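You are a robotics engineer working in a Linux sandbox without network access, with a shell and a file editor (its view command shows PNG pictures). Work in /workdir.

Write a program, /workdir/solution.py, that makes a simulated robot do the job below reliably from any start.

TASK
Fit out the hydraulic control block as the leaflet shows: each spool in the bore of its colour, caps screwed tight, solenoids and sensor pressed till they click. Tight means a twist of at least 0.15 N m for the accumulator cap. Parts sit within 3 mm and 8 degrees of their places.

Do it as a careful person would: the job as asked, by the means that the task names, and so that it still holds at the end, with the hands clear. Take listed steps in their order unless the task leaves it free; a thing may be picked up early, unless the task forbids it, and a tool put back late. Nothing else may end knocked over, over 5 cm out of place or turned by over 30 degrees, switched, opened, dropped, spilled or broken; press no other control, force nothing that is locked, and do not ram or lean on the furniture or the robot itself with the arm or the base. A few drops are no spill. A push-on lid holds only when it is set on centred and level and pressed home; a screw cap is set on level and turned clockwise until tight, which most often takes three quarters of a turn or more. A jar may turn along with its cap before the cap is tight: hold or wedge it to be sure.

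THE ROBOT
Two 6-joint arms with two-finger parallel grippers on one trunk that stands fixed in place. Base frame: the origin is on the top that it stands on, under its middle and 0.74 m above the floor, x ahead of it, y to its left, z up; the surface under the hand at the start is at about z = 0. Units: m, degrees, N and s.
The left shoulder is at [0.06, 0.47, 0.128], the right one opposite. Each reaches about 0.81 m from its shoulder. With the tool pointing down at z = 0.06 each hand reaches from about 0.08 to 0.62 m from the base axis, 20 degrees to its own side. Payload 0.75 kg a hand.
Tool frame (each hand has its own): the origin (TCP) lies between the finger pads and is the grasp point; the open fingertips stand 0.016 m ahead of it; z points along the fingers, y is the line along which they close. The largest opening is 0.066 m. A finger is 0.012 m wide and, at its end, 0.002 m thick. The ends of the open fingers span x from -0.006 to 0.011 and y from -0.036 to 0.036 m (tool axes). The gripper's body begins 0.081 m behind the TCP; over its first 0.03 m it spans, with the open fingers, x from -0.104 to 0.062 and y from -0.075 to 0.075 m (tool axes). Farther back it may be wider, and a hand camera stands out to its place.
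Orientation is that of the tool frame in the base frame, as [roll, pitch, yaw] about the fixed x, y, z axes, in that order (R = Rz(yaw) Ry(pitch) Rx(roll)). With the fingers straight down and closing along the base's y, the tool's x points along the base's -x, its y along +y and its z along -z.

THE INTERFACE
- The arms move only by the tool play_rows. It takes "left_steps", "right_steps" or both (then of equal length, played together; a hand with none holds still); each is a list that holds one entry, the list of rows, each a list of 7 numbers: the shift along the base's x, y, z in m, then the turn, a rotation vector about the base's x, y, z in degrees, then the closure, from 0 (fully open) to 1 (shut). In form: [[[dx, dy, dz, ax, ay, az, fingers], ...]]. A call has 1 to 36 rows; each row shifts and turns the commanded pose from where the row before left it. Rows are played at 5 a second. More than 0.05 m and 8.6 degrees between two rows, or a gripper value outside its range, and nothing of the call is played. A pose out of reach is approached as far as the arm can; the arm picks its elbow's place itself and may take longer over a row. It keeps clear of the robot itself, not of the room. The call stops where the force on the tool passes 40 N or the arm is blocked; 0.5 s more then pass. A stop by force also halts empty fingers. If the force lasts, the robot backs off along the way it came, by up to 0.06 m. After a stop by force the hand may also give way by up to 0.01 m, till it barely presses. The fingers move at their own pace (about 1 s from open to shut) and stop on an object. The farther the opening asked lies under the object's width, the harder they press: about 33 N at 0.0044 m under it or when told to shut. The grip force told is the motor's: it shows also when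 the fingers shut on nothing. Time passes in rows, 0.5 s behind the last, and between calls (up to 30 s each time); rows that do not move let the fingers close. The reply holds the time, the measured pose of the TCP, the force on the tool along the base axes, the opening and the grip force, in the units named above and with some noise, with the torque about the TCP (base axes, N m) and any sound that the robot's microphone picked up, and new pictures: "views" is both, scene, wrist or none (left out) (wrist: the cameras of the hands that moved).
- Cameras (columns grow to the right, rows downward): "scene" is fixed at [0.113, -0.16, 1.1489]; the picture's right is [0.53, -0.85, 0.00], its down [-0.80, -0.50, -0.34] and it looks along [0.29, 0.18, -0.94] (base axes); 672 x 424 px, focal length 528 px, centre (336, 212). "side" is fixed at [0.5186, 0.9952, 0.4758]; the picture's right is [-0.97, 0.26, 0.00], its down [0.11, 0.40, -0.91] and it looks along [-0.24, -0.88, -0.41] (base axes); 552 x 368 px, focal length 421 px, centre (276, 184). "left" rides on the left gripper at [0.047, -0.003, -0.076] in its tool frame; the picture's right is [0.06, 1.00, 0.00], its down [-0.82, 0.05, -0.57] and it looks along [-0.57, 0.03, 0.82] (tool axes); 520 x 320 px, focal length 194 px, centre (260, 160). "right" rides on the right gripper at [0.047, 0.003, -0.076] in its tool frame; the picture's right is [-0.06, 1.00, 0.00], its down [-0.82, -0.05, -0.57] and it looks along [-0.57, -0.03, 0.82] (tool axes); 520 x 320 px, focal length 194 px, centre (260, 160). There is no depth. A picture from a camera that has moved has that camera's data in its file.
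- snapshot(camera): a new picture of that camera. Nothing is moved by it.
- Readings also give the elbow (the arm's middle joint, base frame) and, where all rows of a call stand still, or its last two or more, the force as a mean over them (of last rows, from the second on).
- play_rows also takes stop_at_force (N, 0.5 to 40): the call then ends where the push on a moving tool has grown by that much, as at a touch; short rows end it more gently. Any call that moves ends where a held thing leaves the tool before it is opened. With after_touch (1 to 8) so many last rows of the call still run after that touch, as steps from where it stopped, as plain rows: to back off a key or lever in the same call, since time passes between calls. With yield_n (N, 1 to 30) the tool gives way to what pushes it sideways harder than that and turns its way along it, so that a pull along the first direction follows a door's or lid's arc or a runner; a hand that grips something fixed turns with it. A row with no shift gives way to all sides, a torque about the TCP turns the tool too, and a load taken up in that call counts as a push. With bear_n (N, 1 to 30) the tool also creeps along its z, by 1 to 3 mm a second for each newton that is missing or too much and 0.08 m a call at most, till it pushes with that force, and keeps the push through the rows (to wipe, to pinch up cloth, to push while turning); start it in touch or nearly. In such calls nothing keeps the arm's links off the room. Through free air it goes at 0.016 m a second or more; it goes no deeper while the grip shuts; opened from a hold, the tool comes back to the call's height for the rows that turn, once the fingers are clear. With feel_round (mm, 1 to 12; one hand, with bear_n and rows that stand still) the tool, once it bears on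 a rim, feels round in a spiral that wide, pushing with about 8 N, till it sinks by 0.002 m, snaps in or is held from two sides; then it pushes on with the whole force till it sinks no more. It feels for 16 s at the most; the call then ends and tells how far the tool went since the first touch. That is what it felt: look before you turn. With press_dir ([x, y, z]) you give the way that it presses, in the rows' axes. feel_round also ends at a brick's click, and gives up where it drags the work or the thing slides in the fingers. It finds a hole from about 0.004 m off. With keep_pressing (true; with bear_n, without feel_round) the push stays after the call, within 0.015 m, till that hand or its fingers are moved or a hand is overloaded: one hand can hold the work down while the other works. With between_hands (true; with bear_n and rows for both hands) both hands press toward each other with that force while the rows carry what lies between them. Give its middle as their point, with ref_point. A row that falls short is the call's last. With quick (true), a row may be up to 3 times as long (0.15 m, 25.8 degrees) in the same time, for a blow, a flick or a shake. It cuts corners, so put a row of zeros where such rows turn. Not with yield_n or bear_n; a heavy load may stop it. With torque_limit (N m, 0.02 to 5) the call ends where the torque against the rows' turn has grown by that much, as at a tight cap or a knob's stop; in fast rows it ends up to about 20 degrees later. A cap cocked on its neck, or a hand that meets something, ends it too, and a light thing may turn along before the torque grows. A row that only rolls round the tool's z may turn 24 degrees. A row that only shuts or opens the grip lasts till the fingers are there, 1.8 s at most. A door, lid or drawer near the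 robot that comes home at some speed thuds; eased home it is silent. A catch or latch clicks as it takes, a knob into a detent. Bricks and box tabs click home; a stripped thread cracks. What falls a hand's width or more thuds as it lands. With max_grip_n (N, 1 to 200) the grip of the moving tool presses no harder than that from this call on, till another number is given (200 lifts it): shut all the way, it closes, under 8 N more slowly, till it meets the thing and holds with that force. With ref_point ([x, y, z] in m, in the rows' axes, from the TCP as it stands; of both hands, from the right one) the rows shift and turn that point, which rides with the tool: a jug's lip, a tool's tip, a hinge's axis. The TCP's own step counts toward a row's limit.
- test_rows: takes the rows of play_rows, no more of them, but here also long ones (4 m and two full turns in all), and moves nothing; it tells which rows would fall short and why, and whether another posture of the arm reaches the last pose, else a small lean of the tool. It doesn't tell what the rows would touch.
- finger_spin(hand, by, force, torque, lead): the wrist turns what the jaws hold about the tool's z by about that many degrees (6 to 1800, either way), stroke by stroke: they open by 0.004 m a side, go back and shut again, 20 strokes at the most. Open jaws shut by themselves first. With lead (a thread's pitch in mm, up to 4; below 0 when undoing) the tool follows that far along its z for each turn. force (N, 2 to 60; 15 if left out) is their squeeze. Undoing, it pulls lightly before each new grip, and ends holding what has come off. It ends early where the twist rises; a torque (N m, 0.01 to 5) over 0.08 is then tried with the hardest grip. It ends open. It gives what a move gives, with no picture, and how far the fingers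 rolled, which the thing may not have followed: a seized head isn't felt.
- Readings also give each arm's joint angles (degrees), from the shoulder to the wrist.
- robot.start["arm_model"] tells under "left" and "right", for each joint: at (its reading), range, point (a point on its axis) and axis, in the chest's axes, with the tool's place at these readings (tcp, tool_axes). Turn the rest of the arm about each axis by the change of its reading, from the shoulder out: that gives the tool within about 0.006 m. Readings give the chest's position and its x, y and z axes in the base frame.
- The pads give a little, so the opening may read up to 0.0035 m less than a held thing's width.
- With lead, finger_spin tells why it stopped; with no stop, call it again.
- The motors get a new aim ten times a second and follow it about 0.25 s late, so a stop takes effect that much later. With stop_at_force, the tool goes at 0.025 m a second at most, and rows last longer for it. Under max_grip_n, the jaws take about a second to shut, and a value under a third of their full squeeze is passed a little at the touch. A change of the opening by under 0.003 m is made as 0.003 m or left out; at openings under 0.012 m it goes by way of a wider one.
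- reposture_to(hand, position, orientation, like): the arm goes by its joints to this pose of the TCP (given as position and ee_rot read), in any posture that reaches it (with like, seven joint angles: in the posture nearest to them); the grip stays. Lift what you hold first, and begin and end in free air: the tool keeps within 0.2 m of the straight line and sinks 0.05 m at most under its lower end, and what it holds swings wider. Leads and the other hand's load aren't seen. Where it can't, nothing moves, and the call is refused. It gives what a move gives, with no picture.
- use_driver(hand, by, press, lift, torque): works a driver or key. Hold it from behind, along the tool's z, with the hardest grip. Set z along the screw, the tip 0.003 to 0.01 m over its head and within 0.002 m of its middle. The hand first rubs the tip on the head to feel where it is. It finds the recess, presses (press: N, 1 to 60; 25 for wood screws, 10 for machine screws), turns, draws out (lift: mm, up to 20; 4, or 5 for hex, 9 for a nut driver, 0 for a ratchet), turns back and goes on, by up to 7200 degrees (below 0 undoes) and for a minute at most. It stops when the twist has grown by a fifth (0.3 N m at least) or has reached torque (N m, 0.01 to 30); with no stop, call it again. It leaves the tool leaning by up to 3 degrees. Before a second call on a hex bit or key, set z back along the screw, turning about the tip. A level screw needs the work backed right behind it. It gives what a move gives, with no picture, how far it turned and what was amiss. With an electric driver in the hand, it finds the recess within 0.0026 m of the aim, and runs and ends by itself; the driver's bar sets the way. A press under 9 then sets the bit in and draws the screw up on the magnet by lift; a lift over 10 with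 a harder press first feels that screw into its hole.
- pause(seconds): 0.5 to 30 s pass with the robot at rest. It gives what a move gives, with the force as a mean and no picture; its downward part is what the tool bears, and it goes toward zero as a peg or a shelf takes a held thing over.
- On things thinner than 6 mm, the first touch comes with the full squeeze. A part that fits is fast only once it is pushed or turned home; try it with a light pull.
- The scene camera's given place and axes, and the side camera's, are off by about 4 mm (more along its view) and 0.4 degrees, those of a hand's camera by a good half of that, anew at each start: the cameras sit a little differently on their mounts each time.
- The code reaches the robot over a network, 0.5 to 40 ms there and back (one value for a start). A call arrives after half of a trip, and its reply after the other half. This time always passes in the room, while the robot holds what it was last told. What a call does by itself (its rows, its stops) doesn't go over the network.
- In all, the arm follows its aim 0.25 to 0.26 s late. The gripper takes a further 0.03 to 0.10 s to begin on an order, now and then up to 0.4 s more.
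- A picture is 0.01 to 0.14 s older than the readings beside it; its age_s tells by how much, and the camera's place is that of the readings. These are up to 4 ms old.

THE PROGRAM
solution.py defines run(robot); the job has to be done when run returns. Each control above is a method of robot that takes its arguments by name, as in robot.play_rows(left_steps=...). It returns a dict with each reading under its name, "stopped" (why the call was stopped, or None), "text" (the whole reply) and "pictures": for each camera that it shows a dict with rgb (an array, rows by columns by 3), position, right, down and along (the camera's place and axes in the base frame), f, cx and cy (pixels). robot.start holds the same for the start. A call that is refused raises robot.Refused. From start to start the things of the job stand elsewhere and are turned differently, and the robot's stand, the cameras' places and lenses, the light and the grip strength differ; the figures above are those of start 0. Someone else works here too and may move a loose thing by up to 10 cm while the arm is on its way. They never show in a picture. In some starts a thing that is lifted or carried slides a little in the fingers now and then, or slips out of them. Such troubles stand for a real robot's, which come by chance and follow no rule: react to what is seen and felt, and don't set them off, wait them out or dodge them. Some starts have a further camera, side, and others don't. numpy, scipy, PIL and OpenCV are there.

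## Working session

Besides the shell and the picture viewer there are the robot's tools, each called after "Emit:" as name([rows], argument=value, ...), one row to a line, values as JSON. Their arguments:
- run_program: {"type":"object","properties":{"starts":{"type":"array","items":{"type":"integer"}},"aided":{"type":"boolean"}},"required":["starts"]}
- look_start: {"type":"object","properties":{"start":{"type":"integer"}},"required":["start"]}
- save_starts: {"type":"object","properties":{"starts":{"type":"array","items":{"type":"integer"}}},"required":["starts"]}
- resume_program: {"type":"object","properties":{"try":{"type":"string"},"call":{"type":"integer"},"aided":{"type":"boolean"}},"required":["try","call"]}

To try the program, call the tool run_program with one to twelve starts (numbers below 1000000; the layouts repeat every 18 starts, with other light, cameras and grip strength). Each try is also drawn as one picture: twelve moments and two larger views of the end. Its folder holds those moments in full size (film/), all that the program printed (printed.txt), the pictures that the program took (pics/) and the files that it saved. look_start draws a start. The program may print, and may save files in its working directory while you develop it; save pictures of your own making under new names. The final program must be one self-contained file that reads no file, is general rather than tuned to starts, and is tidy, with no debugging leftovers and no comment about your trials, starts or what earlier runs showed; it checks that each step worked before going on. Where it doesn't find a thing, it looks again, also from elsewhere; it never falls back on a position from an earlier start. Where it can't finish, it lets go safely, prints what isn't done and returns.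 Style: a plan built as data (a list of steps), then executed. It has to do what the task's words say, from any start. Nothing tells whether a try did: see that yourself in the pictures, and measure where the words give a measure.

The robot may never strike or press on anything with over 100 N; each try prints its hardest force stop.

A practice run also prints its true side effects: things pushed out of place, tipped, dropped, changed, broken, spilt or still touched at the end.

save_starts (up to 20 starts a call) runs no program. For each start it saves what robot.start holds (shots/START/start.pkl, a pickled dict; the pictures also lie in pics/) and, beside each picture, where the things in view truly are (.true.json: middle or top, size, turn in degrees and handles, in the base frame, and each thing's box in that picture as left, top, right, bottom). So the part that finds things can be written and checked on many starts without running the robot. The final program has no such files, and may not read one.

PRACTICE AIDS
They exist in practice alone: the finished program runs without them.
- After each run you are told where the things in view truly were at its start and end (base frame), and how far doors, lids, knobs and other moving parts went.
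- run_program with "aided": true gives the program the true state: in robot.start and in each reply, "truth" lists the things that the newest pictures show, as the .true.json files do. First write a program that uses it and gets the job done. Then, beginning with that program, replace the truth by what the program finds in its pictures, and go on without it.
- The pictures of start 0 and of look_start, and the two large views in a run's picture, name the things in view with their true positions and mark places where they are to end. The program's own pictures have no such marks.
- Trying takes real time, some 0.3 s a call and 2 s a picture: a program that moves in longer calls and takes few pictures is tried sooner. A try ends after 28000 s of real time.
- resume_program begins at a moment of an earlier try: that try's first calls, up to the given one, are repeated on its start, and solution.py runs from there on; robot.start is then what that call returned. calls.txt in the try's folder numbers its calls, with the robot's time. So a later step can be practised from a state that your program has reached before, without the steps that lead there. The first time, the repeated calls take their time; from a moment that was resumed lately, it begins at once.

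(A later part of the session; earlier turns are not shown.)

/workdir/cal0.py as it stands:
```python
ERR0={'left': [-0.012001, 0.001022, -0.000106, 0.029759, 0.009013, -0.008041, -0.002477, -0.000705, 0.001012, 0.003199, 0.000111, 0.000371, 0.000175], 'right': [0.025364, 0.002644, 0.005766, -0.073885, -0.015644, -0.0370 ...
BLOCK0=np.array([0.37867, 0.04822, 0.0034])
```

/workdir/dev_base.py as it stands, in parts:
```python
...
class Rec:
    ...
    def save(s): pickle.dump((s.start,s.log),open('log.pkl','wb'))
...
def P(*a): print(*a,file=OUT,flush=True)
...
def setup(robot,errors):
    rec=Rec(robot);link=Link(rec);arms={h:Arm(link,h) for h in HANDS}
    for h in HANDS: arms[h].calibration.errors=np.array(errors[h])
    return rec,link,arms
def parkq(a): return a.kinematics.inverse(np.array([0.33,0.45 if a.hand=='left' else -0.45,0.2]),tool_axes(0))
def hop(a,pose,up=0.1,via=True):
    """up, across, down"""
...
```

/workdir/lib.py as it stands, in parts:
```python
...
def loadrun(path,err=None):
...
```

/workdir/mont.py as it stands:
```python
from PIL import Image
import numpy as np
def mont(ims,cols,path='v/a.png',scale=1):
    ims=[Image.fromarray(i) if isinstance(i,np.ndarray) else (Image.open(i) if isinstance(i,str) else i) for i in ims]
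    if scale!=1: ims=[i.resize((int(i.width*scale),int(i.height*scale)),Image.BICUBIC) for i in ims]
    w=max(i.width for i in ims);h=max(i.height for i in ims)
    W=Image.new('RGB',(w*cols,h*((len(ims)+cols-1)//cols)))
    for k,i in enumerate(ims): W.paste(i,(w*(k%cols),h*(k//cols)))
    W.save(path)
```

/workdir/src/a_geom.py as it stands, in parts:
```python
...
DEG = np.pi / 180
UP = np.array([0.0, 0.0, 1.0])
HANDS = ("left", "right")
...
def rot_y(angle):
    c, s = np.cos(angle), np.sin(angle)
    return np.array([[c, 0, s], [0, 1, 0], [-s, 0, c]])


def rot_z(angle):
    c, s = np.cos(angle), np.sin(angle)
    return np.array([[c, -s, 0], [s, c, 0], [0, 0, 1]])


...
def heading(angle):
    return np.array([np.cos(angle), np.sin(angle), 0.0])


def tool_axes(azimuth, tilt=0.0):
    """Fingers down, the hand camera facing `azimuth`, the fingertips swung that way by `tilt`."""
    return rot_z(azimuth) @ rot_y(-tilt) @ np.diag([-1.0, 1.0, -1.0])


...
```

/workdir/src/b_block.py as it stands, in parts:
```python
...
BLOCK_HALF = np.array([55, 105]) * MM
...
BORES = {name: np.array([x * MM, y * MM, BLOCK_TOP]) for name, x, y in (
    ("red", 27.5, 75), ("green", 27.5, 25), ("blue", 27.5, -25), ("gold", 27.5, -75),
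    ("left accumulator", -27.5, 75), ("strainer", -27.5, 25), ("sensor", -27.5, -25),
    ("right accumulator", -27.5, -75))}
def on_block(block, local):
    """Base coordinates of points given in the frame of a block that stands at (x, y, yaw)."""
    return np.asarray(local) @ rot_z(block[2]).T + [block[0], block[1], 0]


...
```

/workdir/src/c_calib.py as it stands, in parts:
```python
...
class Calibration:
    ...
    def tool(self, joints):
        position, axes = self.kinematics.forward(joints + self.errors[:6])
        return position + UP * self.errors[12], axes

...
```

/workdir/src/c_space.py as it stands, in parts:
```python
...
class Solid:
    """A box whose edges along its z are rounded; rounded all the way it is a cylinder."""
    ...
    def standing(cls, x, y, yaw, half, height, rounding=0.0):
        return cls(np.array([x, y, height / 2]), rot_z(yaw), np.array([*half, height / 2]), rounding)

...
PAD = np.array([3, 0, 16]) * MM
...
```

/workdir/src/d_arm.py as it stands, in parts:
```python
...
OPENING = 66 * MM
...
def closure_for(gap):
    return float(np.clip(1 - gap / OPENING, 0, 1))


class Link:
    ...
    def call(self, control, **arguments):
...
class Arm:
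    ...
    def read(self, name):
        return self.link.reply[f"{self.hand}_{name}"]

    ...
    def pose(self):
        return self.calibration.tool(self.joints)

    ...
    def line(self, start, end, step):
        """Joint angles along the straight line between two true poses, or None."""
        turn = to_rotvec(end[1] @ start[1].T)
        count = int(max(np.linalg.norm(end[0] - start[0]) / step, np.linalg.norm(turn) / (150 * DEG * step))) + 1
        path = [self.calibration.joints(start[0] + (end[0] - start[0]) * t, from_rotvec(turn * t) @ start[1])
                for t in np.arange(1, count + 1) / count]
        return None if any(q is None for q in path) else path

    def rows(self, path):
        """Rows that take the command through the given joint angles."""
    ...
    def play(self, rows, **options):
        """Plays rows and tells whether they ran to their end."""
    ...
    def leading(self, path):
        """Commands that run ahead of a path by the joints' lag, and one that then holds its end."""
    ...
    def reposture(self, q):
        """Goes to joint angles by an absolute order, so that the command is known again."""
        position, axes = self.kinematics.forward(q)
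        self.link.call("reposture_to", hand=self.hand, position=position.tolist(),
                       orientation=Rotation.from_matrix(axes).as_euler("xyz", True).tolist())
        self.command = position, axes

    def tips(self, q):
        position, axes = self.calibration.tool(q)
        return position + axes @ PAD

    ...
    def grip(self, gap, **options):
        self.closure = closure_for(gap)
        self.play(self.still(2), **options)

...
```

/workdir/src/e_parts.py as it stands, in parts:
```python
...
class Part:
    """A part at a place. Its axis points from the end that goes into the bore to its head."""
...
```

```bash
cd /workdir && cat dev_base.py cal0.py e9.py lib.py build.py t_col.py t_map.py t_set.py
```

```text
# ======== dev only
import pickle, base64, zlib
np.set_printoptions(precision=2,suppress=True,linewidth=200)
class Rec:
    """wraps the robot and logs all calls"""
    def __init__(s,robot): s.r=robot; s.start=robot.start; s.Refused=robot.Refused; s.log=[]; s.tag=''
    def __getattr__(s,n):
        def f(**k):
            r=getattr(s.r,n)(**k); s.log.append((n,s.tag,k,r)); return r
        return f
    def save(s): pickle.dump((s.start,s.log),open('log.pkl','wb'))
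OUT=open('out.txt','w')
def P(*a): print(*a,file=OUT,flush=True)
def jline(a,b,step=5*DEG):
    n=int(np.abs(b-a).max()/step)+1
    return [a+(b-a)*t for t in np.arange(1,n+1)/n]
def setup(robot,errors):
    rec=Rec(robot);link=Link(rec);arms={h:Arm(link,h) for h in HANDS}
    for h in HANDS: arms[h].calibration.errors=np.array(errors[h])
    return rec,link,arms
def parkq(a): return a.kinematics.inverse(np.array([0.33,0.45 if a.hand=='left' else -0.45,0.2]),tool_axes(0))
def hop(a,pose,up=0.1,via=True):
    """up, across, down"""
    p,R=a.pose; q1=a.solve(*pose)
    if q1 is None: raise Trouble('no ik')
    def lifted(p,R):
        for z in (0.19,0.17,0.15,0.13,0.11):
            x=np.array([p[0],p[1],max(p[2],z)])
            if a.solve(x,R) is not None: return x,R
        return p,R
    A=lifted(p,R);B=lifted(*pose)
    path=a.line((p,R),A,0.03)+jline(a.calibration.joints(*A),a.calibration.joints(*B))+a.line(B,pose,0.02)
    a.follow(path)
ERR0={'left': [-0.012001, 0.001022, -0.000106, 0.029759, 0.009013, -0.008041, -0.002477, -0.000705, 0.001012, 0.003199, 0.000111, 0.000371, 0.000175], 'right': [0.025364, 0.002644, 0.005766, -0.073885, -0.015644, -0.037074, 0.000479, -0.0002, -0.003628, 0.000653, -0.001378, -0.001343, 0.000769]}
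BLOCK0=np.array([0.37867, 0.04822, 0.0034])
def leaflet_at(x, y, yaw, width):
    axes = rot_z(yaw) @ rot_y(30 * DEG)
    half = np.array([0.01, width / 2, 0.16])
    return Solid(np.array([x, y, 0]) + axes @ (half * [1, 0, 1]), axes, half)

def block_tour(arm, block, solids, count):
    """Postures, as unlike as can be, from which the hand camera sees the block."""
    rng = np.random.default_rng(0)
    shape, found = hand_shape(OPENING), []
    for _ in range(500):
        spot = on_block(block, [0.01, rng.uniform(-0.05, 0.05), BLOCK_TOP])
        q = arm.solve(*arm.aim(spot, rng.uniform(-np.pi, np.pi), rng.uniform(0, 42 * DEG), rng.uniform(0.15, 0.25), rng.uniform(60, 100)))
        if q is not None and arm.room(q, shape, solids) > 0.03:
            found.append(q)
    found, tour = np.array(found), [arm.joints]
    scaled = found / found.std(0)
    chosen = [0]
    while len(chosen) < min(count, len(found)):
        chosen.append(np.linalg.norm(scaled[:, None] - scaled[chosen], axis=-1).min(1).argmax())
    return shortest_tour(arm.joints, found[chosen])

def shortest_tour(start, postures):
    left, tour = list(postures), [start]
    while left:
        tour.append(left.pop(int(np.argmin([np.abs(q - tour[-1]).max() for q in left]))))
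    return tour[1:]

def survey_tour(arm, solids):
    shape, found = hand_shape(OPENING), []
    for radius, tilt in ((0.19, -12), (0.3, -3), (0.4, 5), (0.48, 20)):
        for waist in (-50, -20, 10, 40, 68):
            azimuth = waist * DEG * arm.kinematics.signs[0]
            spot = arm.kinematics.shoulder * [1, 1, 0] + radius * heading(azimuth)
            options = (arm.solve(spot + UP * z, tool_axes(azimuth, tilt * DEG)) for z in (0.19, 0.24, 0.3))
            q = next((q for q in options if q is not None and arm.room(q, shape, solids) > 0.025), None)
            if q is not None and abs(spot[1]) < 0.66:
                found.append(q)
    return shortest_tour(arm.joints, found)

def run(robot):
    rec=Rec(robot);link=Link(rec);arms={h:Arm(link,h) for h in HANDS};sh=hand_shape(OPENING)
    try:
        fixed=[Solid.standing(0,0,0,(0.03,0.03),1.0,0.03),Solid.standing(0.4,0,0,(1,1),0.06)]
        views=[View.of(p) for p in robot.start['pictures'].values()]
        def go(a,q,solids):
            rec.tag='';w=a.route(q,sh,solids,0.025)
            if w is None: P('no route',q/DEG);return False
            a.follow(w);return True
        for h in HANDS:
            a=arms[h];a.reposture(a.joints);go(a,parkq(a),fixed)
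        for c in ('scene','side'):
            if c in robot.start['pictures']: rec.tag='fixed';views.append(View.of(link.call('snapshot',camera=c)['pictures'][c]))
        bs=np.array([b for b in map(find_block,views) if b is not None]);P(bs)
        near=(np.abs(bs[:,None]-bs)<[0.035,0.035,0.25]).all(-1);block=np.median(bs[near[near.sum(1).argmax()]],0)
        solids=fixed+[Solid.standing(*block,BLOCK_HALF,BLOCK_TOP),leaflet_at(block[0]+0.15,block[1],0,0.8)]
        V=[]
        for h in HANDS:
            a=arms[h]
            for q in block_tour(a,block,solids,12):
                if go(a,q,solids): rec.tag='cal';V.append(a.look())
            go(a,parkq(a),solids)
        t=time.time();block,fx,ms=calibrate({h:arms[h].calibration for h in HANDS},block,V);P('cal',block,len(fx),ms,time.time()-t)
        pickle.dump(({h:arms[h].calibration.errors for h in HANDS},block),open('cal.pkl','wb'))
        rng=np.random.default_rng(1)
        for h in HANDS:
            a=arms[h]
            for q in survey_tour(a,solids):
                if go(a,q,solids): rec.tag='survey';a.look()
            n=0
            while n<4:
                p=np.array([rng.uniform(0.15,0.45),rng.uniform(-0.2,0.2),0.12]);R=tool_axes(rng.uniform(-2,2),rng.choice([0,0,20,45])*DEG)
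                q0,q1=a.solve(p+UP*0.025,R),a.solve(p,R)
                if q0 is None or q1 is None or a.room(q1,sh,solids)<0.02: continue
                n+=1
                go(a,q0,solids);rec.tag='down';a.follow(a.line((p+UP*0.025,R),(p,R),0.01));i=len(rec.log)
                e0=(a.tips(a.joints)-a.tips(q1))*1e3;rec.tag='settle';a.settle(q1);e1=(a.tips(a.joints)-a.tips(q1))*1e3
                lead=a.kinematics.inverse(*a.command)-q1;es=[];n_it=len(rec.log)-i
                for k in (1,2,3):
                    rec.tag='on';q2=a.calibration.joints(p-UP*0.005*k,R);a.follow([q2+lead],0);es.append((a.tips(a.joints)-a.tips(q2))*1e3)
                P('S',(q1/DEG).round(),e0,n_it,e1,*es)
            go(a,parkq(a),solids)
    finally: rec.save()
import glob,pickle
exec(''.join(open(f).read() for f in sorted(glob.glob('/workdir/src/*.py'))))
from mont import mont
np.set_printoptions(precision=2,suppress=True,linewidth=200)
class FakeLink:
    def __init__(s,r): s.reply=r
def loadrun(path,err=None):
    s,L=pickle.load(open(path+'/log.pkl','rb'));link=FakeLink(s);arms={h:Arm(link,h) for h in HANDS}
    if err:
        for h in HANDS: arms[h].calibration.errors=np.array(err[h])
    V=[]
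    for n,t,k,r in L:
        if 'left_position' in r: link.reply=r
        if n=='snapshot' and k['camera'] in HANDS:
            link.call=lambda *a,**k:r
            v=arms[k['camera']].look();v.tag=t;v.reply=link.reply;v.truth=r.get('truth');V.append(v)
    return s,L,arms,V
def plane(v,o,ex,ey,w,h,ppm=6,grid=5):
    """picture of the plane through o; w,h half sizes in mm"""
    X,Y=np.meshgrid(np.arange(-w*ppm,w*ppm+1)/ppm*MM,-np.arange(-h*ppm,h*ppm+1)/ppm*MM)
    im=sample(np.ascontiguousarray(v.rgb),v.project(o+X[...,None]*ex+Y[...,None]*ey),cv2.INTER_CUBIC).copy()
    g=im.copy();g[::grid*ppm]=(255,255,0);g[:,::grid*ppm]=(255,255,0);im=(im*0.8+g*0.2).astype('u1')
    im[h*ppm,::3]=(255,0,255);im[::3,w*ppm]=(255,0,255)
    return im
exec(open('/workdir/cal0.py').read())
import json
def data(s):
    err,b=pickle.load(open(f'/workdir/runs/009_start{s}/cal.pkl','rb'))
    st,L,arms,V=loadrun(f'/workdir/runs/009_start{s}',err)
    T=[]
    for f in glob.glob(f'/workdir/shots/{s}/pics/*.true.json'):
        for t in json.load(open(f))['things']:
            if not any(u['centre']==t['centre'] for u in T): T.append(t)
    return b,V,T,arms
import sys,glob,pickle
src=''.join(open(f).read() for f in sorted(glob.glob('src/*.py')))
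for f in sys.argv[1:]: src+=open(f).read()
open('solution.py','w').write(src)
compile(src,'solution.py','exec')
exec(open('lib.py').read())
NAME={'oil strainer':'strainer','shift solenoid':'solenoid'}
def tparts(T):
    out=[]
    for t in T:
        k=KINDS[NAME.get(t['name'],t['name'])];ti=t['tilt']*DEG
        out.append(Part(k,np.array(t['centre']),heading(t['yaw']*DEG)*np.sin(ti)+UP*np.cos(ti)))
    return out
def feats(rgb): 
    x=rgb.astype('f4');s=x.sum(-1)+30
    return np.stack([(x[...,0]-x[...,1])/s,(x[...,2]-x[...,1])/s,np.log(s)],-1)
if __name__=='__main__':
  S={};B=[]
  for s in (1,4,5,7,9,10,13,16):
    b,V,T,arms=data(s);PP=tparts(T)
    if s==5: pass
    for h in HANDS:
      meds=[]
      for v in V:
        if v.hand!=h: continue
        px=np.stack(np.meshgrid(np.arange(0,520,4),np.arange(0,320,4)),-1).reshape(-1,2);g=v.on_plane(px,0)
        ok=v.sees(px)&(g[:,0]>0)&(g[:,0]<0.55)&(np.abs(g[:,1])<0.55)
        c=sample(v.rgb,px)[ok].astype('f4');f=feats(c);m=(f[:,0]<-0.01)&(f[:,0]>-0.08)&(np.abs(f[:,1])<0.04)
        if m.sum()<100: continue
        med=np.median(c[m],0);meds.append(np.r_[np.median(f[m],0),med[1]])
        gain=np.array([108,124,120])/med
        S.setdefault('bench',[]).append(feats(c[m]*gain)[::20])
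        for p in PP:
            if np.linalg.norm(p.centre-v.position)>0.3 or abs(p.axis[2])<0.9 and 0: continue
            if not v.sees(v.project(p.centre[None]))[0] or covered(v,[Solid.standing(*b,BLOCK_HALF,BLOCK_TOP)])[tuple(v.project(p.centre).astype(int)[::-1])]: continue
            k=Kind('x',tuple((l,r-2.5,c) for l,r,c in p.kind.sections));pts,sec=Part(k,p.centre,p.axis).face(v.position,0.003);q=v.project(pts);o=v.sees(q)
            for i,(l,r,cn) in enumerate(k.sections):
                if p.kind.name!='solenoid' or cn=='gold': S.setdefault(p.kind.name[-8:]+cn,[]).append(feats(sample(v.rgb,q)[o&(sec==i)]*gain))
        tr=on_block(b,np.array([[x,y,0.012] for x in (-0.03,0.03) for y in (-0.3,-0.25,0.25,0.3)]));q=v.project(tr);S.setdefault('tray',[]).append(feats(sample(v.rgb,q)[v.sees(q)]*gain))
      meds=np.array(meds);print(s,h,len(meds),(meds[:,:2].mean(0)*1e3).round(),(meds[:,:2].std(0)*1e3).round(),meds[:,3].min(),meds[:,3].max())
  im=np.full((900,1500,3),255,'u1');rng=np.random.default_rng(0)
  for i,(k,f) in enumerate(S.items()):
    f=np.vstack(f);f[:,2]-=np.log(382);print(k.ljust(16),len(f),*[(np.percentile(f[:,j],[10,50,90])*(1e3,1e3,100)[j]).round().astype(int) for j in range(3)])
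exec(open('lib.py').read())
def casts(V): return {h:np.median([c for c in (bench_colour(v) for v in V if v.hand==h) if c is not None],0) for h in HANDS}
def paint(v,m):
    col=dict(red=(255,0,0),orange=(255,130,0),gold=(255,230,0),green=(0,200,0),teal=(0,220,220),blue=(0,60,255),plain=(255,255,255),tray=(110,70,40))
    return (np.clip(sum(m[k][...,None]*np.array(c) for k,c in col.items()),0,255)*(0.4+0.6*v.free[...,None])).astype('u1')
if __name__=='__main__':
  ims=[]
  for s,idx in ((4,(3,30)),(5,(5,28)),(9,(14,50)),(13,(8,33)),(16,(20,35)),(10,(25,31))):
    b,V,T,arms=data(s);cs=casts(V)
    for i in idx:
        v=V[i];m=colour_maps(v,cs[v.hand]);ims+=[v.rgb[:170,30:490],paint(v,m)[:170,30:490]]
  mont(ims,4)
exec(open('lib.py').read())
def trace(path):
    s,L=pickle.load(open(path+'/log.pkl','rb'));link=FakeLink(s);arms={h:Arm(link,h) for h in HANDS};out=[]
    for n,t,k,r in L:
        if 'left_position' not in r: continue
        q0={h:arms[h].joints for h in HANDS};t0=link.reply['time_s'];link.reply=r
        if n=='reposture_to':
            h=k['hand'];a=arms[h];a.command=(np.array(k['position']),Rotation.from_euler('xyz',k['orientation'],True).as_matrix());cs=[a.kinematics.inverse(*a.command)]
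        elif n=='play_rows':
            h='left' if 'left_steps' in k else 'right';a=arms[h];cs=[a.kinematics.inverse(*a.command)]
            for row in k[h+'_steps'][0]:
                a.command=(a.command[0]+row[:3],from_rotvec(np.array(row[3:6])*DEG)@a.command[1]);cs.append(a.kinematics.inverse(*a.command))
            if r['stopped']: a.command=a.reading
        else: continue
        out.append(dict(n=n,tag=t,h=h,q0=q0[h],q=a.joints,cmd=cs[-1],cs=cs,dt=r['time_s']-t0,r=r,k=a.kinematics))
    return out
if __name__=='__main__':
  T=trace('runs/009_start1');c=0
  for i,x in enumerate(T):
    if x['tag']=='down': c+=1;g=x['cmd'];print('--',(g/DEG).round())
    if x['tag'] in('down','settle','on') and c in(2,3,8): print(x['tag'][:4].ljust(4),'cmd',(x['cmd']-g)/DEG,'q',(x['q']-g)/DEG,'%.1f'%x['dt'])
```

View /workdir/start0/pics/000_scene.png

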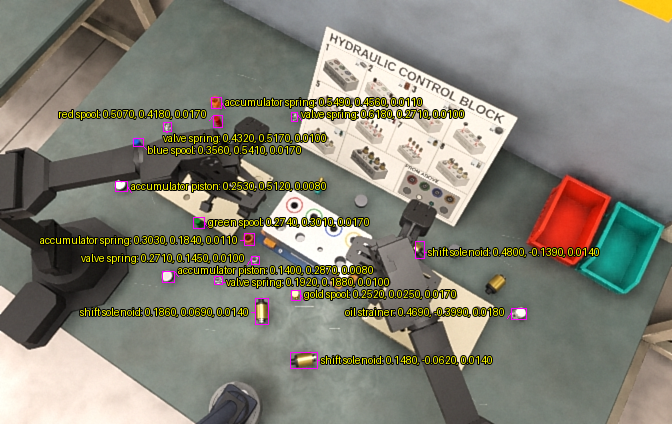

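```bash
cd /workdir && cat shots/0/pics/*scene*.true.json | head -c 3500; ls shots/0/pics; cat e10.py e11.py
```

```text
{"time_s": 0.0, "things": [{"name": "valve spring", "centre": [0.432, 0.517, 0.01], "size": [0.014, 0.014, 0.02], "yaw": 69.0, "tilt": 0, "foot_top_z": [0.0, 0.02], "box": [163, 122, 171, 131]}, {"name": "red spool", "centre": [0.507, 0.418, 0.017], "size": [0.015, 0.015, 0.034], "yaw": -40.0, "tilt": 0, "foot_top_z": [0.0, 0.034], "box": [213, 115, 222, 127]}, {"name": "valve spring", "centre": [0.618, 0.271, 0.01], "size": [0.014, 0.014, 0.02], "yaw": -29.0, "tilt": 0, "foot_top_z": [0.0, 0.02], "box": [291, 112, 297, 121]}, {"name": "green spool", "centre": [0.274, 0.301, 0.017], "size": [0.015, 0.015, 0.034], "yaw": 58.0, "tilt": 0, "foot_top_z": [0.0, 0.034], "box": [193, 217, 204, 228]}, {"name": "valve spring", "centre": [0.192, 0.188, 0.01], "size": [0.014, 0.014, 0.02], "yaw": -171.0, "tilt": 0, "foot_top_z": [0.0, 0.02], "box": [214, 276, 222, 284]}, {"name": "blue spool", "centre": [0.356, 0.541, 0.017], "size": [0.015, 0.015, 0.034], "yaw": 148.0, "tilt": 0, "foot_top_z": [0.0, 0.034], "box": [133, 138, 143, 146]}, {"name": "valve spring", "centre": [0.271, 0.145, 0.01], "size": [0.014, 0.014, 0.02], "yaw": 42.0, "tilt": 0, "foot_top_z": [0.0, 0.02], "box": [251, 256, 259, 264]}, {"name": "gold spool", "centre": [0.252, 0.025, 0.017], "size": [0.015, 0.015, 0.034], "yaw": -82.0, "tilt": 0, "foot_top_z": [0.0, 0.034], "box": [291, 290, 300, 300]}, {"name": "accumulator spring", "centre": [0.303, 0.184, 0.011], "size": [0.02, 0.02, 0.022], "yaw": 165.0, "tilt": 0, "foot_top_z": [0.0, 0.022], "box": [244, 233, 254, 245]}, {"name": "accumulator piston", "centre": [0.14, 0.287, 0.008], "size": [0.023, 0.023, 0.016], "yaw": 96.0, "tilt": 0, "foot_top_z":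 [0.0, 0.016], "box": [162, 271, 174, 282]}, {"name": "accumulator spring", "centre": [0.549, 0.456, 0.011], "size": [0.02, 0.02, 0.022], "yaw": 24.0, "tilt": 0, "foot_top_z": [0.0, 0.022], "box": [211, 97, 221, 108]}, {"name": "accumulator piston", "centre": [0.253, 0.512, 0.008], "size": [0.023, 0.023, 0.016], "yaw": -50.0, "tilt": 0, "foot_top_z": [0.0, 0.016], "box": [115, 181, 127, 191]}, {"name": "oil strainer", "centre": [0.469, -0.399, 0.018], "size": [0.019, 0.019, 0.036], "yaw": 177.0, "tilt": 0, "foot_top_z": [0.0, 0.036], "box": [511, 308, 526, 319]}, {"name": "shift solenoid", "centre": [0.186, 0.069, 0.014], "size": [0.028, 0.028, 0.053], "yaw": 36.0, "tilt": 90, "foot_top_z": [0.0, 0.028], "box": [255, 298, 268, 324]}, {"name": "shift solenoid", "centre": [0.148, -0.062, 0.014], "size": [0.028, 0.028, 0.053], "yaw": 132.0, "tilt": 90, "foot_top_z": [0.0, 0.028], "box": [290, 352, 317, 368]}, {"name": "shift solenoid", "centre": [0.48, -0.139, 0.014], "size": [0.028, 0.028, 0.053], "yaw": -106.0, "tilt": 90, "foot_top_z": [0.0, 0.028], "box": [415, 241, 424, 258]}]}000_left.json
000_left.png
000_left.true.json
000_right.json
000_right.png
000_right.true.json
000_scene.json
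000_scene.png
000_scene.true.json
000_side.json
000_side.png
000_side.true.json
def run(robot):
    rec,link,arms=setup(robot,ERR0);a=arms['left'];k=a.kinematics
    p=np.array([0.4,0.22,0.15]);R=tool_axes(-0.6,0.2);q0=k.inverse(p,R)
    def show(tag,Q):
        Q=np.array(Q);P(tag);X=np.array([k.forward(q)[0]-p for q in Q])*1e3
        P(np.c_[(Q-q0)/DEG,X].T)
    a.reposture(q0)
    def rep(n,f): return [(f(i),a.joints)[1] for i in range(n)]
    show('still1',rep(10,lambda i:a.play(a.still(1))))
    show('still8',rep(6,lambda i:a.play(a.still(8))))
    show('pause',rep(4,lambda i:link.call('pause',seconds=1)))
    st=np.array([0.05,0.05,0.05,0.1,0.1,0.1])*DEG
    show('steps',rep(14,lambda i:a.follow([q0+st*(i+1)],0)))
    show('rep steps',rep(14,lambda i:a.reposture(q0+st*(13-i))))
    def ud(n,hold,**kw):
        a.follow([k.inverse(p+UP*0.03,R)],0);a.play(a.rows([k.inverse(p+UP*0.03*(1-(j+1)/n),R) for j in range(n)])+a.still(hold),**kw)
    show('updown fast',rep(8,lambda i:ud(2,0)))
    show('updown slow',rep(8,lambda i:ud(15,0)))
    show('updown saf',rep(8,lambda i:ud(3,0,stop_at_force=30)))
def run(robot):
    rec=Rec(robot);link=Link(rec);arms={h:Arm(link,h) for h in HANDS};sh=hand_shape(OPENING)
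    solids=[Solid.standing(0,0,0,(0.03,0.03),1.0,0.03),Solid.standing(0.4,0,0,(1,1),0.08),Solid.standing(0.7,0,0,(0.13,0.4),0.3)]
    rng=np.random.default_rng(1)
    try:
        for h in HANDS: a=arms[h];a.reposture(a.joints);a.follow(a.route(parkq(a),sh,solids,0.02))
        for h in HANDS:
            a=arms[h];n=0
            while n<8:
                p=np.array([rng.uniform(0.15,0.45),rng.uniform(-0.2,0.2),0.14]);R=tool_axes(rng.uniform(-2,2),rng.choice([0,0,20,45])*DEG)
                q0,q1=a.solve(p+UP*0.025,R),a.solve(p,R)
                if q0 is None or q1 is None or a.room(q1,sh,solids)<0.025: continue
                n+=1;a.trim[:]=0
                a.follow(a.route(q0,sh,solids,0.02));err=lambda q:((a.tips(a.joints)-a.tips(q))*1e3).round(1)
                e=err(q0);a.follow(a.line((p+UP*0.025,R),(p,R),0.01));i=len(rec.log)
                e0=err(q1);a.settle(q1,0.5*MM);e1=err(q1);n_it=len(rec.log)-i;es=[]
                for k in (1,2):
                    path=a.line((p-UP*0.007*(k-1),R),(p-UP*0.007*k,R),0.003);a.follow(path);es.append(err(path[-1]))
                P((q1/DEG).round().astype(int),e,e0,n_it,e1,*es)
            a.follow(a.route(parkq(a),sh,solids,0.02))
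    finally: rec.save()
```

```bash
cd /workdir && cat > mech.py <<'EOF'
# ---- dev: mechanics helpers (aided)
NAME={'oil strainer':'strainer','shift solenoid':'solenoid','pressure sensor':'sensor'}
def tpart(t):
    k=KINDS.get(NAME.get(t['name'],t['name']))
    if k is None: return None
    ti=t['tilt']*DEG
    return Part(k,np.array(t['centre']),heading(t['yaw']*DEG)*np.sin(ti)+UP*np.cos(ti))
def leaflet_at(x, y, yaw, width):
    axes = rot_z(yaw) @ rot_y(30 * DEG)
    half = np.array([0.01, width / 2, 0.16])
    return Solid(np.array([x, y, 0]) + axes @ (half * [1, 0, 1]), axes, half)
class M:
    def __init__(s,robot):
        s.rec,s.link,s.arms=setup(robot,ERR0);s.block=BLOCK0
        s.solids=[Solid.standing(0,0,0,(0.03,0.03),1.0,0.03),Solid.standing(0.4,0,0,(1,1),0.045),Solid.standing(*BLOCK0,BLOCK_HALF,0.125),leaflet_at(0.6,0.05,0,0.45)]
        for h in HANDS: s.arms[h].reposture(s.arms[h].joints);s.park(s.arms[h])
    def park(s,a): hop(a,a.calibration.tool(parkq(a)))
    def look(s,a,tag):
        s.rec.tag=tag;v=a.look();v.truth=s.rec.log[-1][3].get('truth');s.rec.tag='';return v
    def find(s,v,name,near):
        c=[t for t in v.truth if name in t['name']]
        if not c: P('  no',name,[t['name'] for t in v.truth]);return None
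        return min(c,key=lambda t:np.linalg.norm(np.array(t['centre'])[:2]-near[:2]))
    def st(s,a,tag):
        r=s.link.reply;P('  ',tag,'tips',(a.tips(a.joints)*1e3).round(1),'F',a.read('ft_force'),'gap',a.gap,'grip',a.read('grasp_force'),r['stopped'],{k:v for k,v in r.items() if not k.startswith(('left_','right_','chest')) and k not in('text','pictures','truth','stopped','time_s','arm_model')})
    def straight(s,a,p0,p1,R,step=0.008,**o):
        ok=a.play(a.rows(a.leading(a.line((p0-R@PAD,R),(p1-R@PAD,R),step))),**o);return ok
    def pick(s,a,name,near,az,h,tilt=0,gap=0.04,force=200,flip=1):
        near=np.array(near);R=tool_axes(az*DEG,tilt*DEG) if az is not None else tool_axes(0)
        a.grip(OPENING);hop(a,(np.r_[near[:2],0.11]-R@PAD,R));v=s.look(a,'pre '+name);t=s.find(v,name,near);P(name,t)
        c=np.array(t['centre'])
        if az is None:
            az=t['yaw']+(180 if flip<0 else 0);R=tool_axes(az*DEG,tilt*DEG);g=c-heading(az*DEG)*h
        else: g=np.r_[c[:2],h]
        a.grip(gap);up=g-R[:,2]*0.04;hop(a,(up-R@PAD,R));s.straight(a,up,g,R);s.st(a,'down');s.look(a,'open '+name)
        a.grip(0,max_grip_n=force);s.st(a,'shut');s.look(a,'shut '+name)
        s.straight(a,g,g+UP*0.06,R);s.st(a,'up');v=s.look(a,'held '+name);return s.inhand(a,v,name)
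    def inhand(s,a,v,name):
        p,R=a.pose;t=s.find(v,name,p);c=R.T@(np.array(t['centre'])-p);ti=t['tilt']*DEG
        ax=R.T@(heading(t['yaw']*DEG)*np.sin(ti)+UP*np.cos(ti));P('   in hand',c*1e3,ax,t['centre'],t['tilt'],t['yaw']);return c,ax
    def insert(s,a,name,held,bore,az,half,depth,tilt=0,opengap=None):
        R=tool_axes(az*DEG,tilt*DEG);b=on_block(s.block,BORES[bore]);off=R@(PAD-held[0]);over=b+UP*(half+0.012)+off
        hop(a,(over-R@PAD,R));s.st(a,'over');v=s.look(a,'over '+name);held=s.inhand(a,v,name);P('   bore',b*1e3)
        end=b+UP*(half-depth)+off;s.straight(a,over,end,R,0.004,stop_at_force=12);s.st(a,'in');v=s.look(a,'in '+name);s.inhand(a,v,name)
        if opengap:
            a.grip(opengap);s.st(a,'let go');s.straight(a,end,end-R[:,2]*0.04,R);v=s.look(a,'after '+name);P('   ',s.find(v,name,b))
        return end,R
EOF
cat > e12.py <<'EOF'
def run(robot):
    m=M(robot);a=m.arms['left']
    try:
        h=m.pick(a,'accumulator spring',(0.303,0.184),-60,0.012);m.insert(a,'accumulator spring',h,'left accumulator',-50,0.011,0.009,opengap=0.03)
        h=m.pick(a,'accumulator piston',(0.14,0.287),-60,0.008);m.insert(a,'accumulator piston',h,'left accumulator',-50,0.008,0.006,opengap=0.033)
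        h=m.pick(a,'valve spring',(0.192,0.188),-60,0.011);m.insert(a,'valve spring',h,'red',-50,0.010,0.009,opengap=0.025)
        h=m.pick(a,'red spool',(0.507,0.418),0,0.024);m.insert(a,'red spool',h,'red',-50,0.017,0.02,opengap=0.025)
        h=m.pick(a,'cap',(0.52,0.025),-45,0.009,gap=0.05);m.insert(a,'cap',h,'left accumulator',-50,0.010,0.005)
        r=m.link.call('finger_spin',hand='left',by=720,force=15,torque=0.2,lead=1.5);P(r['text']);m.st(a,'spun');v=m.look(a,'spun');P(m.find(v,'cap',a.pose[0]))
        a.command=a.reading;a.closure=closure_for(0.045);p,R=a.pose;m.straight(a,p+R@PAD,p+R@PAD+UP*0.05,R);v=m.look(a,'end');P(m.find(v,'cap',a.pose[0]))
    finally: m.rec.save()
EOF
python3 build.py dev_base.py cal0.py mech.py e12.py
```

```text
(no output)
```

Emit:
run_program(starts=[0], aided=true)

```text
start 0: the program crashed; ended at 111 s after 77 calls; force stops 0; side effects: none; picture: runs/012_start0/film.png
truly, at the start (base frame, m): valve spring middle [0.432, 0.517, 0.01], turned 69.0 degrees; red spool middle [0.507, 0.418, 0.017], turned -40.0 degrees; valve spring middle [0.618, 0.271, 0.01], turned -29.0 degrees; green spool middle [0.274, 0.301, 0.017], turned 58.0 degrees; valve spring middle [0.192, 0.188, 0.01], turned -171.0 degrees; blue spool middle [0.356, 0.541, 0.017], turned 148.0 degrees; valve spring middle [0.271, 0.145, 0.01], turned 42.0 degrees; gold spool middle [0.252, 0.025, 0.017], turned -82.0 degrees; accumulator spring middle [0.303, 0.184, 0.011], turned 165.0 degrees; accumulator piston middle [0.14, 0.287, 0.008], turned 96.0 degrees; accumulator spring middle [0.549, 0.456, 0.011], turned 24.0 degrees; accumulator piston middle [0.253, 0.512, 0.008], turned -50.0 degrees; oil strainer middle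 [0.469, -0.399, 0.018], turned 177.0 degrees; shift solenoid middle [0.186, 0.069, 0.014], turned 36.0 degrees; shift solenoid middle [0.148, -0.062, 0.014], turned 132.0 degrees; shift solenoid middle [0.48, -0.139, 0.014], turned -106.0 degrees
truly, at the end (base frame, m): valve spring middle [0.432, 0.517, 0.01], turned 69.0 degrees; red spool middle [0.507, 0.418, 0.017], turned -40.0 degrees; valve spring middle [0.618, 0.271, 0.01], turned -29.0 degrees; green spool middle [0.274, 0.301, 0.017], turned 58.0 degrees; valve spring middle [0.168, 0.134, 0.01], turned -171.0 degrees; blue spool middle [0.356, 0.541, 0.017], turned 148.0 degrees; valve spring middle [0.271, 0.145, 0.01], turned 42.0 degrees; gold spool middle [0.252, 0.025, 0.017], turned -82.0 degrees; accumulator spring middle [0.352, 0.124, 0.041], turned 174.0 degrees; accumulator piston middle [0.14, 0.287, 0.008], turned 96.0 degrees; accumulator spring middle [0.549, 0.456, 0.011], turned 24.0 degrees; accumulator piston middle [0.253, 0.512, 0.008], turned -50.0 degrees; oil strainer middle [0.469, -0.399, 0.018], turned 177.0 degrees; shift solenoid middle [0.186, 0.069, 0.014], turned 36.0 degrees; shift solenoid middle [0.148, -0.062, 0.014], turned 132.0 degrees; shift solenoid middle [0.48, -0.139, 0.014], turned -106.0 degrees
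Traceback (most recent call last):
  File "solution.py", line 852, in run
    h=m.pick(a,'cap',(0.52,0.025),-45,0.009,gap=0.05);m.insert(a,'cap',h,'left accumulator',-50,0.010,0.005)
  File "solution.py", line 827, in pick
    a.grip(OPENING);hop(a,(np.r_[near[:2],0.11]-R@PAD,R));v=s.look(a,'pre '+name);t=s.find(v,name,near);P(name,t)
                    ~~~^^^^^^^^^^^^^^^^^^^^^^^^^^^^^^^^^^
  File "solution.py", line 787, in hop
    if q1 is None: raise Trouble('no ik')
                   ^^^^^^^^^^^^^^^^^^^^^^
<run_path>.Trouble: no ik
```

```bash
cd /workdir && cut -c1-220 runs/012_start0/out.txt
```

```text
accumulator spring {'name': 'accumulator spring', 'centre': [0.303, 0.184, 0.011], 'size': [0.02, 0.02, 0.022], 'yaw': 165.0, 'tilt': 0, 'foot_top_z': [0.0, 0.022]}
   down tips [303.3 183.4  11.5] F [0.9, -1.1, 0.8] gap 0.0401 grip 0.0 None {"left joints allow a turn about the tool's z of": [160.0, -180.0]}
   shut tips [303.3 183.2  11.5] F [0.1, -1.3, 0.2] gap 0.0192 grip 32.8 None {"left joints allow a turn about the tool's z of": [160.0, -180.0]}
   up tips [303.4 183.4  72.3] F [0.6, -0.3, -1.2] gap 0.0192 grip 32.7 None {"left joints allow a turn about the tool's z of": [160.0, -180.0]}
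   in hand [ 4.92  1.77 16.35] [ 0. -0. -1.] [0.304, 0.186, 0.072] 0 165.0
   over tips [350.7 119.4 101.3] F [-0.4, 0.6, -1.0] gap 0.0192 grip 32.9 None {"left joints allow a turn about the tool's z of": [170.0, -170.0]}
   in hand [ 4.05  1.21 16.32] [-0.  0. -1.] [0.351, 0.121, 0.101] 0 175.0
   bore [350.92 123.13  76.  ]
   in tips [351.8 122.   81. ] F [-0.8, 0.4, -2.3] gap 0.0192 grip 33.5 stopped in row 7 (left hand): the force on the tool changed by as much as was asked; the commanded pose now lies on the row's line, as far along as 
   in hand [ 3.76  2.24 15.97] [ 0.02 -0.01 -1.  ] [0.353, 0.124, 0.081] 1 175.0
   let go tips [351.6 122.2  82.8] F [-1.2, 3.0, -2.2] gap 0.03 grip 0.2 None {"left joints allow a turn about the tool's z of": [170.0, -170.0]}
    {'name': 'accumulator spring', 'centre': [0.352, 0.124, 0.041], 'size': [0.02, 0.02, 0.022], 'yaw': 174.0, 'tilt': 0, 'foot_top_z': [0.03, 0.052]}
accumulator piston {'name': 'accumulator piston', 'centre': [0.14, 0.287, 0.008], 'size': [0.023, 0.023, 0.016], 'yaw': 96.0, 'tilt': 0, 'foot_top_z': [0.0, 0.016]}
   down tips [141.2 283.4  23. ] F [-1.4, 2.8, -0.2] gap 0.0401 grip 0.0 None {"left joints allow a turn about the tool's z of": [180.0, -170.0]}
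   shut tips [141.3 283.3  23.3] F [-1.0, 2.3, -0.9] gap 0.0 grip 26.5 None {"left joints allow a turn about the tool's z of": [180.0, -170.0]}
   up tips [142.3 282.5  81.9] F [1.3, -2.0, -1.1] gap 0.0 grip 25.1 None {"left joints allow a turn about the tool's z of": [180.0, -160.0]}
   in hand [10.06  0.46 89.72] [-0.03 -0.   -1.  ] [0.14, 0.287, 0.008] 0 96.0
   over tips [357.  115.4 185.7] F [-4.5, 4.6, -4.1] gap 0.0 grip 26.0 None {"left joints allow a turn about the tool's z of": [170.0, -170.0]}
   in hand [279.1  -56.62 185.38] [-0.03  0.   -1.  ] [0.14, 0.287, 0.008] 0 96.0
   bore [350.92 123.13  76.  ]
   in tips [357.1 114.  167.6] F [-4.1, 4.1, -4.1] gap 0.0 grip 26.2 None {"left joints allow a turn about the tool's z of": [170.0, -170.0]}
   in hand [279.17 -55.06 168.36] [-0.03  0.   -1.  ] [0.14, 0.287, 0.008] 0 96.0
   let go tips [357.5 112.9 167.7] F [3.6, -3.6, 1.6] gap 0.0331 grip 0.1 None {"left joints allow a turn about the tool's z of": [170.0, -170.0]}
    {'name': 'accumulator piston', 'centre': [0.14, 0.287, 0.008], 'size': [0.023, 0.023, 0.016], 'yaw': 96.0, 'tilt': 0, 'foot_top_z': [0.0, 0.016]}
valve spring {'name': 'valve spring', 'centre': [0.192, 0.188, 0.01], 'size': [0.014, 0.014, 0.02], 'yaw': -171.0, 'tilt': 0, 'foot_top_z': [0.0, 0.02]}
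   down tips [195.1 183.9  25.9] F [-0.1, 0.1, -1.0] gap 0.0401 grip 0.2 None {"left joints allow a turn about the tool's z of": [180.0, -170.0]}
   shut tips [195.3 184.   25.9] F [0.6, -0.2, -0.9] gap 0.0 grip 25.9 None {"left joints allow a turn about the tool's z of": [180.0, -170.0]}
   up tips [193.7 183.9  85.6] F [1.2, -1.6, -0.8] gap 0.0 grip 26.4 None {"left joints allow a turn about the tool's z of": [180.0, -170.0]}
   in hand [-25.35 -47.19  92.35] [-0.03  0.   -1.  ] [0.168, 0.134, 0.01] 0 -171.0
   over tips [426.5 172.1 192.2] F [3.9, -3.5, 2.3] gap 0.0 grip 25.6 None {"left joints allow a turn about the tool's z of": [160.0, -180.0]}
   in hand [  88.2  -137.37  194.82] [-0.03  0.   -1.  ] [0.271, 0.145, 0.01] 0 42.0
   bore [405.91 123.31  76.  ]
   in tips [426.6 172.  168.3] F [-1.1, 0.9, -2.1] gap 0.0 grip 25.7 None {"left joints allow a turn about the tool's z of": [160.0, -180.0]}
   in hand [  86.19 -136.95  171.96] [-0.03  0.   -1.  ] [0.271, 0.145, 0.01] 0 42.0
   let go tips [426.8 171.9 168.5] F [1.2, -1.3, 0.8] gap 0.0251 grip 0.0 None {"left joints allow a turn about the tool's z of": [160.0, -180.0]}
    {'name': 'valve spring', 'centre': [0.271, 0.145, 0.01], 'size': [0.014, 0.014, 0.02], 'yaw': 42.0, 'tilt': 0, 'foot_top_z': [0.0, 0.02]}
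red spool {'name': 'red spool', 'centre': [0.507, 0.418, 0.017], 'size': [0.015, 0.015, 0.034], 'yaw': -40.0, 'tilt': 0, 'foot_top_z': [0.0, 0.034]}
   down tips [508.8 415.9  38.8] F [-4.1, 0.8, -1.8] gap 0.0401 grip 0.1 None {"left joints allow a turn about the tool's z of": [180.0, -160.0]}
   shut tips [509.2 416.3  39.2] F [0.3, -0.5, -1.2] gap 0.0 grip 25.9 None {"left joints allow a turn about the tool's z of": [180.0, -160.0]}
   up tips [510.3 416.2  98.2] F [1.8, -0.7, -0.5] gap 0.0 grip 25.5 None {"left joints allow a turn about the tool's z of": [180.0, -160.0]}
   in hand [ 8.46  1.86 97.09] [-0.03 -0.   -1.  ] [0.507, 0.418, 0.017] 0 -40.0
   over tips [411.4 114.5 201.4] F [-1.9, 2.9, -2.2] gap 0.0 grip 25.2 None {"left joints allow a turn about the tool's z of": [170.0, -180.0]}
   in hand [180.21 268.21 194.71] [-0.03 -0.   -1.  ] [0.507, 0.418, 0.017] 0 -40.0
   bore [405.91 123.31  76.  ]
   in tips [410.3 115.  199.3] F [-6.9, 5.4, -5.5] gap 0.0 grip 26.2 stopped in row 3 (left hand): the force on the tool changed by as much as was asked; the commanded pose now lies on the row's line, as far along as the
   in hand [178.93 268.17 193.56] [-0.03 -0.   -1.  ] [0.507, 0.418, 0.017] 0 -40.0
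   let go tips [410.7 115.1 198.5] F [4.9, -4.6, 3.2] gap 0.0251 grip 0.0 None {"left joints allow a turn about the tool's z of": [170.0, -180.0]}
    {'name': 'red spool', 'centre': [0.507, 0.418, 0.017], 'size': [0.015, 0.015, 0.034], 'yaw': -40.0, 'tilt': 0, 'foot_top_z': [0.0, 0.034]}
```

```bash
cd /workdir && grep "stopped in" runs/012_start0/out.txt | cut -c60-700; python3 -c "
exec(open('lib.py').read())
s,L,arms,V=loadrun('runs/012_start0',ERR0)
mont([v.rgb[20:260,110:410] for v in V[:7]],4)
"
```

```text
92 grip 33.5 stopped in row 7 (left hand): the force on the tool changed by as much as was asked; the commanded pose now lies on the row's line, as far along as the tool got {"left joints allow a turn about the tool's z of": [170.0, -170.0], 'stopped in row 7 (left hand)': "the force on the tool changed by as much as was asked; the commanded pose now lies on the row's line, as far along as the tool got"}
grip 26.2 stopped in row 3 (left hand): the force on the tool changed by as much as was asked; the commanded pose now lies on the row's line, as far along as the tool got {"left joints allow a turn about the tool's z of": [170.0, -180.0], 'stopped in row 3 (left hand)': "the force on the tool changed by as much as was asked; the commanded pose now lies on the row's line, as far along as the tool got"}
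```

View /workdir/v/a.png

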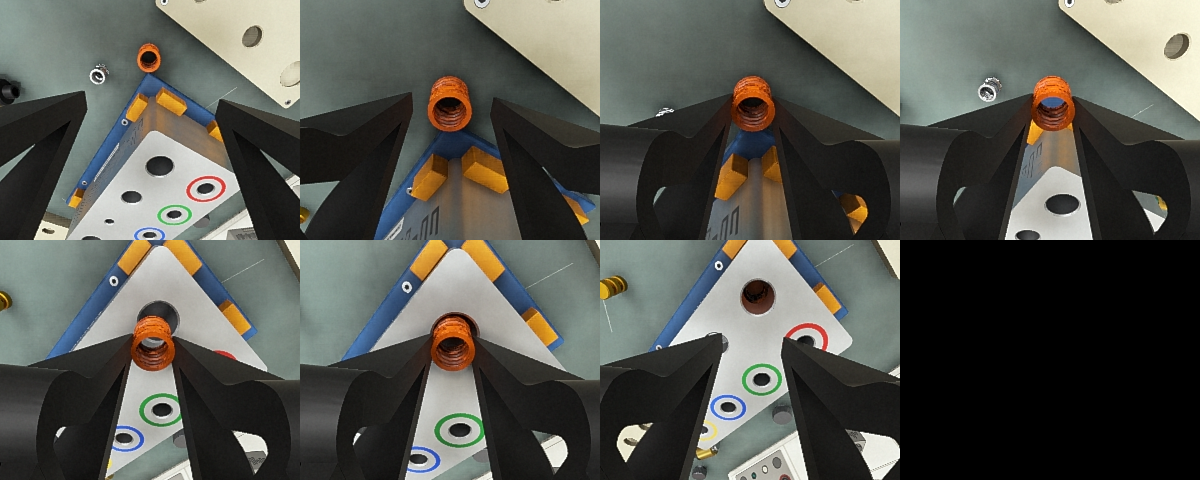

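```bash
cd /workdir
python3 - <<'EOF'
s=open('mech.py').read()
s=s.replace("s.straight(a,over,end,R,0.004,stop_at_force=12)","s.straight(a,over,end,R,0.004);P('   aim',end*1e3)")
s=s.replace("if not k.startswith(('left_','right_','chest'))","if not k.startswith(('left','right','chest','stopped'))")
s=s.replace("hop(a,(np.r_[near[:2],0.11]-R@PAD,R))","hop(a,(np.r_[near[:2],0.0]-R[:,2]*0.09-R@PAD,R))")
s=s.replace("P(name,t)","P(name,t['centre'],t['size'],t['yaw'],t['tilt'])")
open('mech.py','w').write(s)
EOF
cat > e12.py <<'EOF'
def run(robot):
    m=M(robot);a=m.arms['left']
    try:
        h=m.pick(a,'accumulator spring',(0.303,0.184),-60,0.012);m.insert(a,'accumulator spring',h,'left accumulator',-50,0.011,0.009,opengap=0.03)
        h=m.pick(a,'accumulator piston',(0.14,0.287),-60,0.008);m.insert(a,'accumulator piston',h,'left accumulator',-50,0.008,0.006,opengap=0.033)
        h=m.pick(a,'valve spring',(0.192,0.188),-60,0.011);m.insert(a,'valve spring',h,'red',-50,0.010,0.009,opengap=0.025)
        h=m.pick(a,'red spool',(0.507,0.418),0,0.024);m.insert(a,'red spool',h,'red',-50,0.017,0.02,opengap=0.025)
        h=m.pick(a,'cap',(0.52,0.025),-45,0.011,tilt=22,gap=0.05);m.insert(a,'cap',h,'left accumulator',-50,0.010,0.007,tilt=22,opengap=0.042)
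        b=on_block(BLOCK0,BORES['left accumulator']);R=tool_axes(-50*DEG);hop(a,(b+UP*0.04-R@PAD,R));m.look(a,'capon');m.straight(a,b+UP*0.04,b+UP*0.008,R);m.st(a,'at cap')
        r=m.link.call('finger_spin',hand='left',by=720,force=15,torque=0.2,lead=1.5);P(r['text']);m.st(a,'spun');v=m.look(a,'spun');P(m.find(v,'cap',a.pose[0]))
        a.command=a.reading;a.closure=closure_for(0.045);p,R=a.pose;m.straight(a,p+R@PAD,p+R@PAD+UP*0.05,R);v=m.look(a,'end');P(m.find(v,'cap',a.pose[0]))
    finally: m.rec.save()
EOF
python3 build.py dev_base.py cal0.py mech.py e12.py
```

```text
(no output)
```

Emit:
run_program(starts=[0], aided=true)

```text
start 0: the program crashed; ended at 116 s after 79 calls; force stops 0; side effects: none; picture: runs/013_start0/film.png
truly, at the start (base frame, m): valve spring middle [0.432, 0.517, 0.01], turned 69.0 degrees; red spool middle [0.507, 0.418, 0.017], turned -40.0 degrees; valve spring middle [0.618, 0.271, 0.01], turned -29.0 degrees; green spool middle [0.274, 0.301, 0.017], turned 58.0 degrees; valve spring middle [0.192, 0.188, 0.01], turned -171.0 degrees; blue spool middle [0.356, 0.541, 0.017], turned 148.0 degrees; valve spring middle [0.271, 0.145, 0.01], turned 42.0 degrees; gold spool middle [0.252, 0.025, 0.017], turned -82.0 degrees; accumulator spring middle [0.303, 0.184, 0.011], turned 165.0 degrees; accumulator piston middle [0.14, 0.287, 0.008], turned 96.0 degrees; accumulator spring middle [0.549, 0.456, 0.011], turned 24.0 degrees; accumulator piston middle [0.253, 0.512, 0.008], turned -50.0 degrees; oil strainer middle [0.469, -0.399, 0.018], turned 177.0 degrees; shift solenoid middle [0.186, 0.069, 0.014], turned 36.0 degrees; shift solenoid middle [0.148, -0.062, 0.014], turned 132.0 degrees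; shift solenoid middle [0.48, -0.139, 0.014], turned -106.0 degrees
truly, at the end (base frame, m): valve spring middle [0.432, 0.517, 0.01], turned 69.0 degrees; red spool middle [0.407, 0.125, 0.05], turned -82.0 degrees; valve spring middle [0.618, 0.271, 0.01], turned -29.0 degrees; green spool middle [0.274, 0.301, 0.017], turned 58.0 degrees; valve spring middle [0.407, 0.125, 0.023], turned -174.0 degrees; blue spool middle [0.356, 0.541, 0.017], turned 148.0 degrees; valve spring middle [0.271, 0.145, 0.01], turned 42.0 degrees; gold spool middle [0.252, 0.025, 0.017], turned -82.0 degrees; accumulator spring middle [0.353, 0.124, 0.041], turned 175.0 degrees; accumulator piston middle [0.353, 0.126, 0.078], turned 97.0 degrees; accumulator spring middle [0.549, 0.456, 0.011], turned 24.0 degrees; accumulator piston middle [0.253, 0.512, 0.008], turned -50.0 degrees; oil strainer middle [0.469, -0.399, 0.018], turned 177.0 degrees; shift solenoid middle [0.186, 0.069, 0.014], turned 36.0 degrees; shift solenoid middle [0.148, -0.062, 0.014], turned 132.0 degrees; shift solenoid middle [0.48, -0.139, 0.014], turned -106.0 degrees
Traceback (most recent call last):
  File "solution.py", line 852, in run
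    h=m.pick(a,'cap',(0.52,0.025),-45,0.011,tilt=22,gap=0.05);m.insert(a,'cap',h,'left accumulator',-50,0.010,0.007,tilt=22,opengap=0.042)
  File "solution.py", line 827, in pick
    a.grip(OPENING);hop(a,(np.r_[near[:2],0.0]-R[:,2]*0.09-R@PAD,R));v=s.look(a,'pre '+name);t=s.find(v,name,near);P(name,t['centre'],t['size'],t['yaw'],t['tilt'])
                                                                                                                          ~^^^^^^^^^^
TypeError: 'NoneType' object is not subscriptable
```

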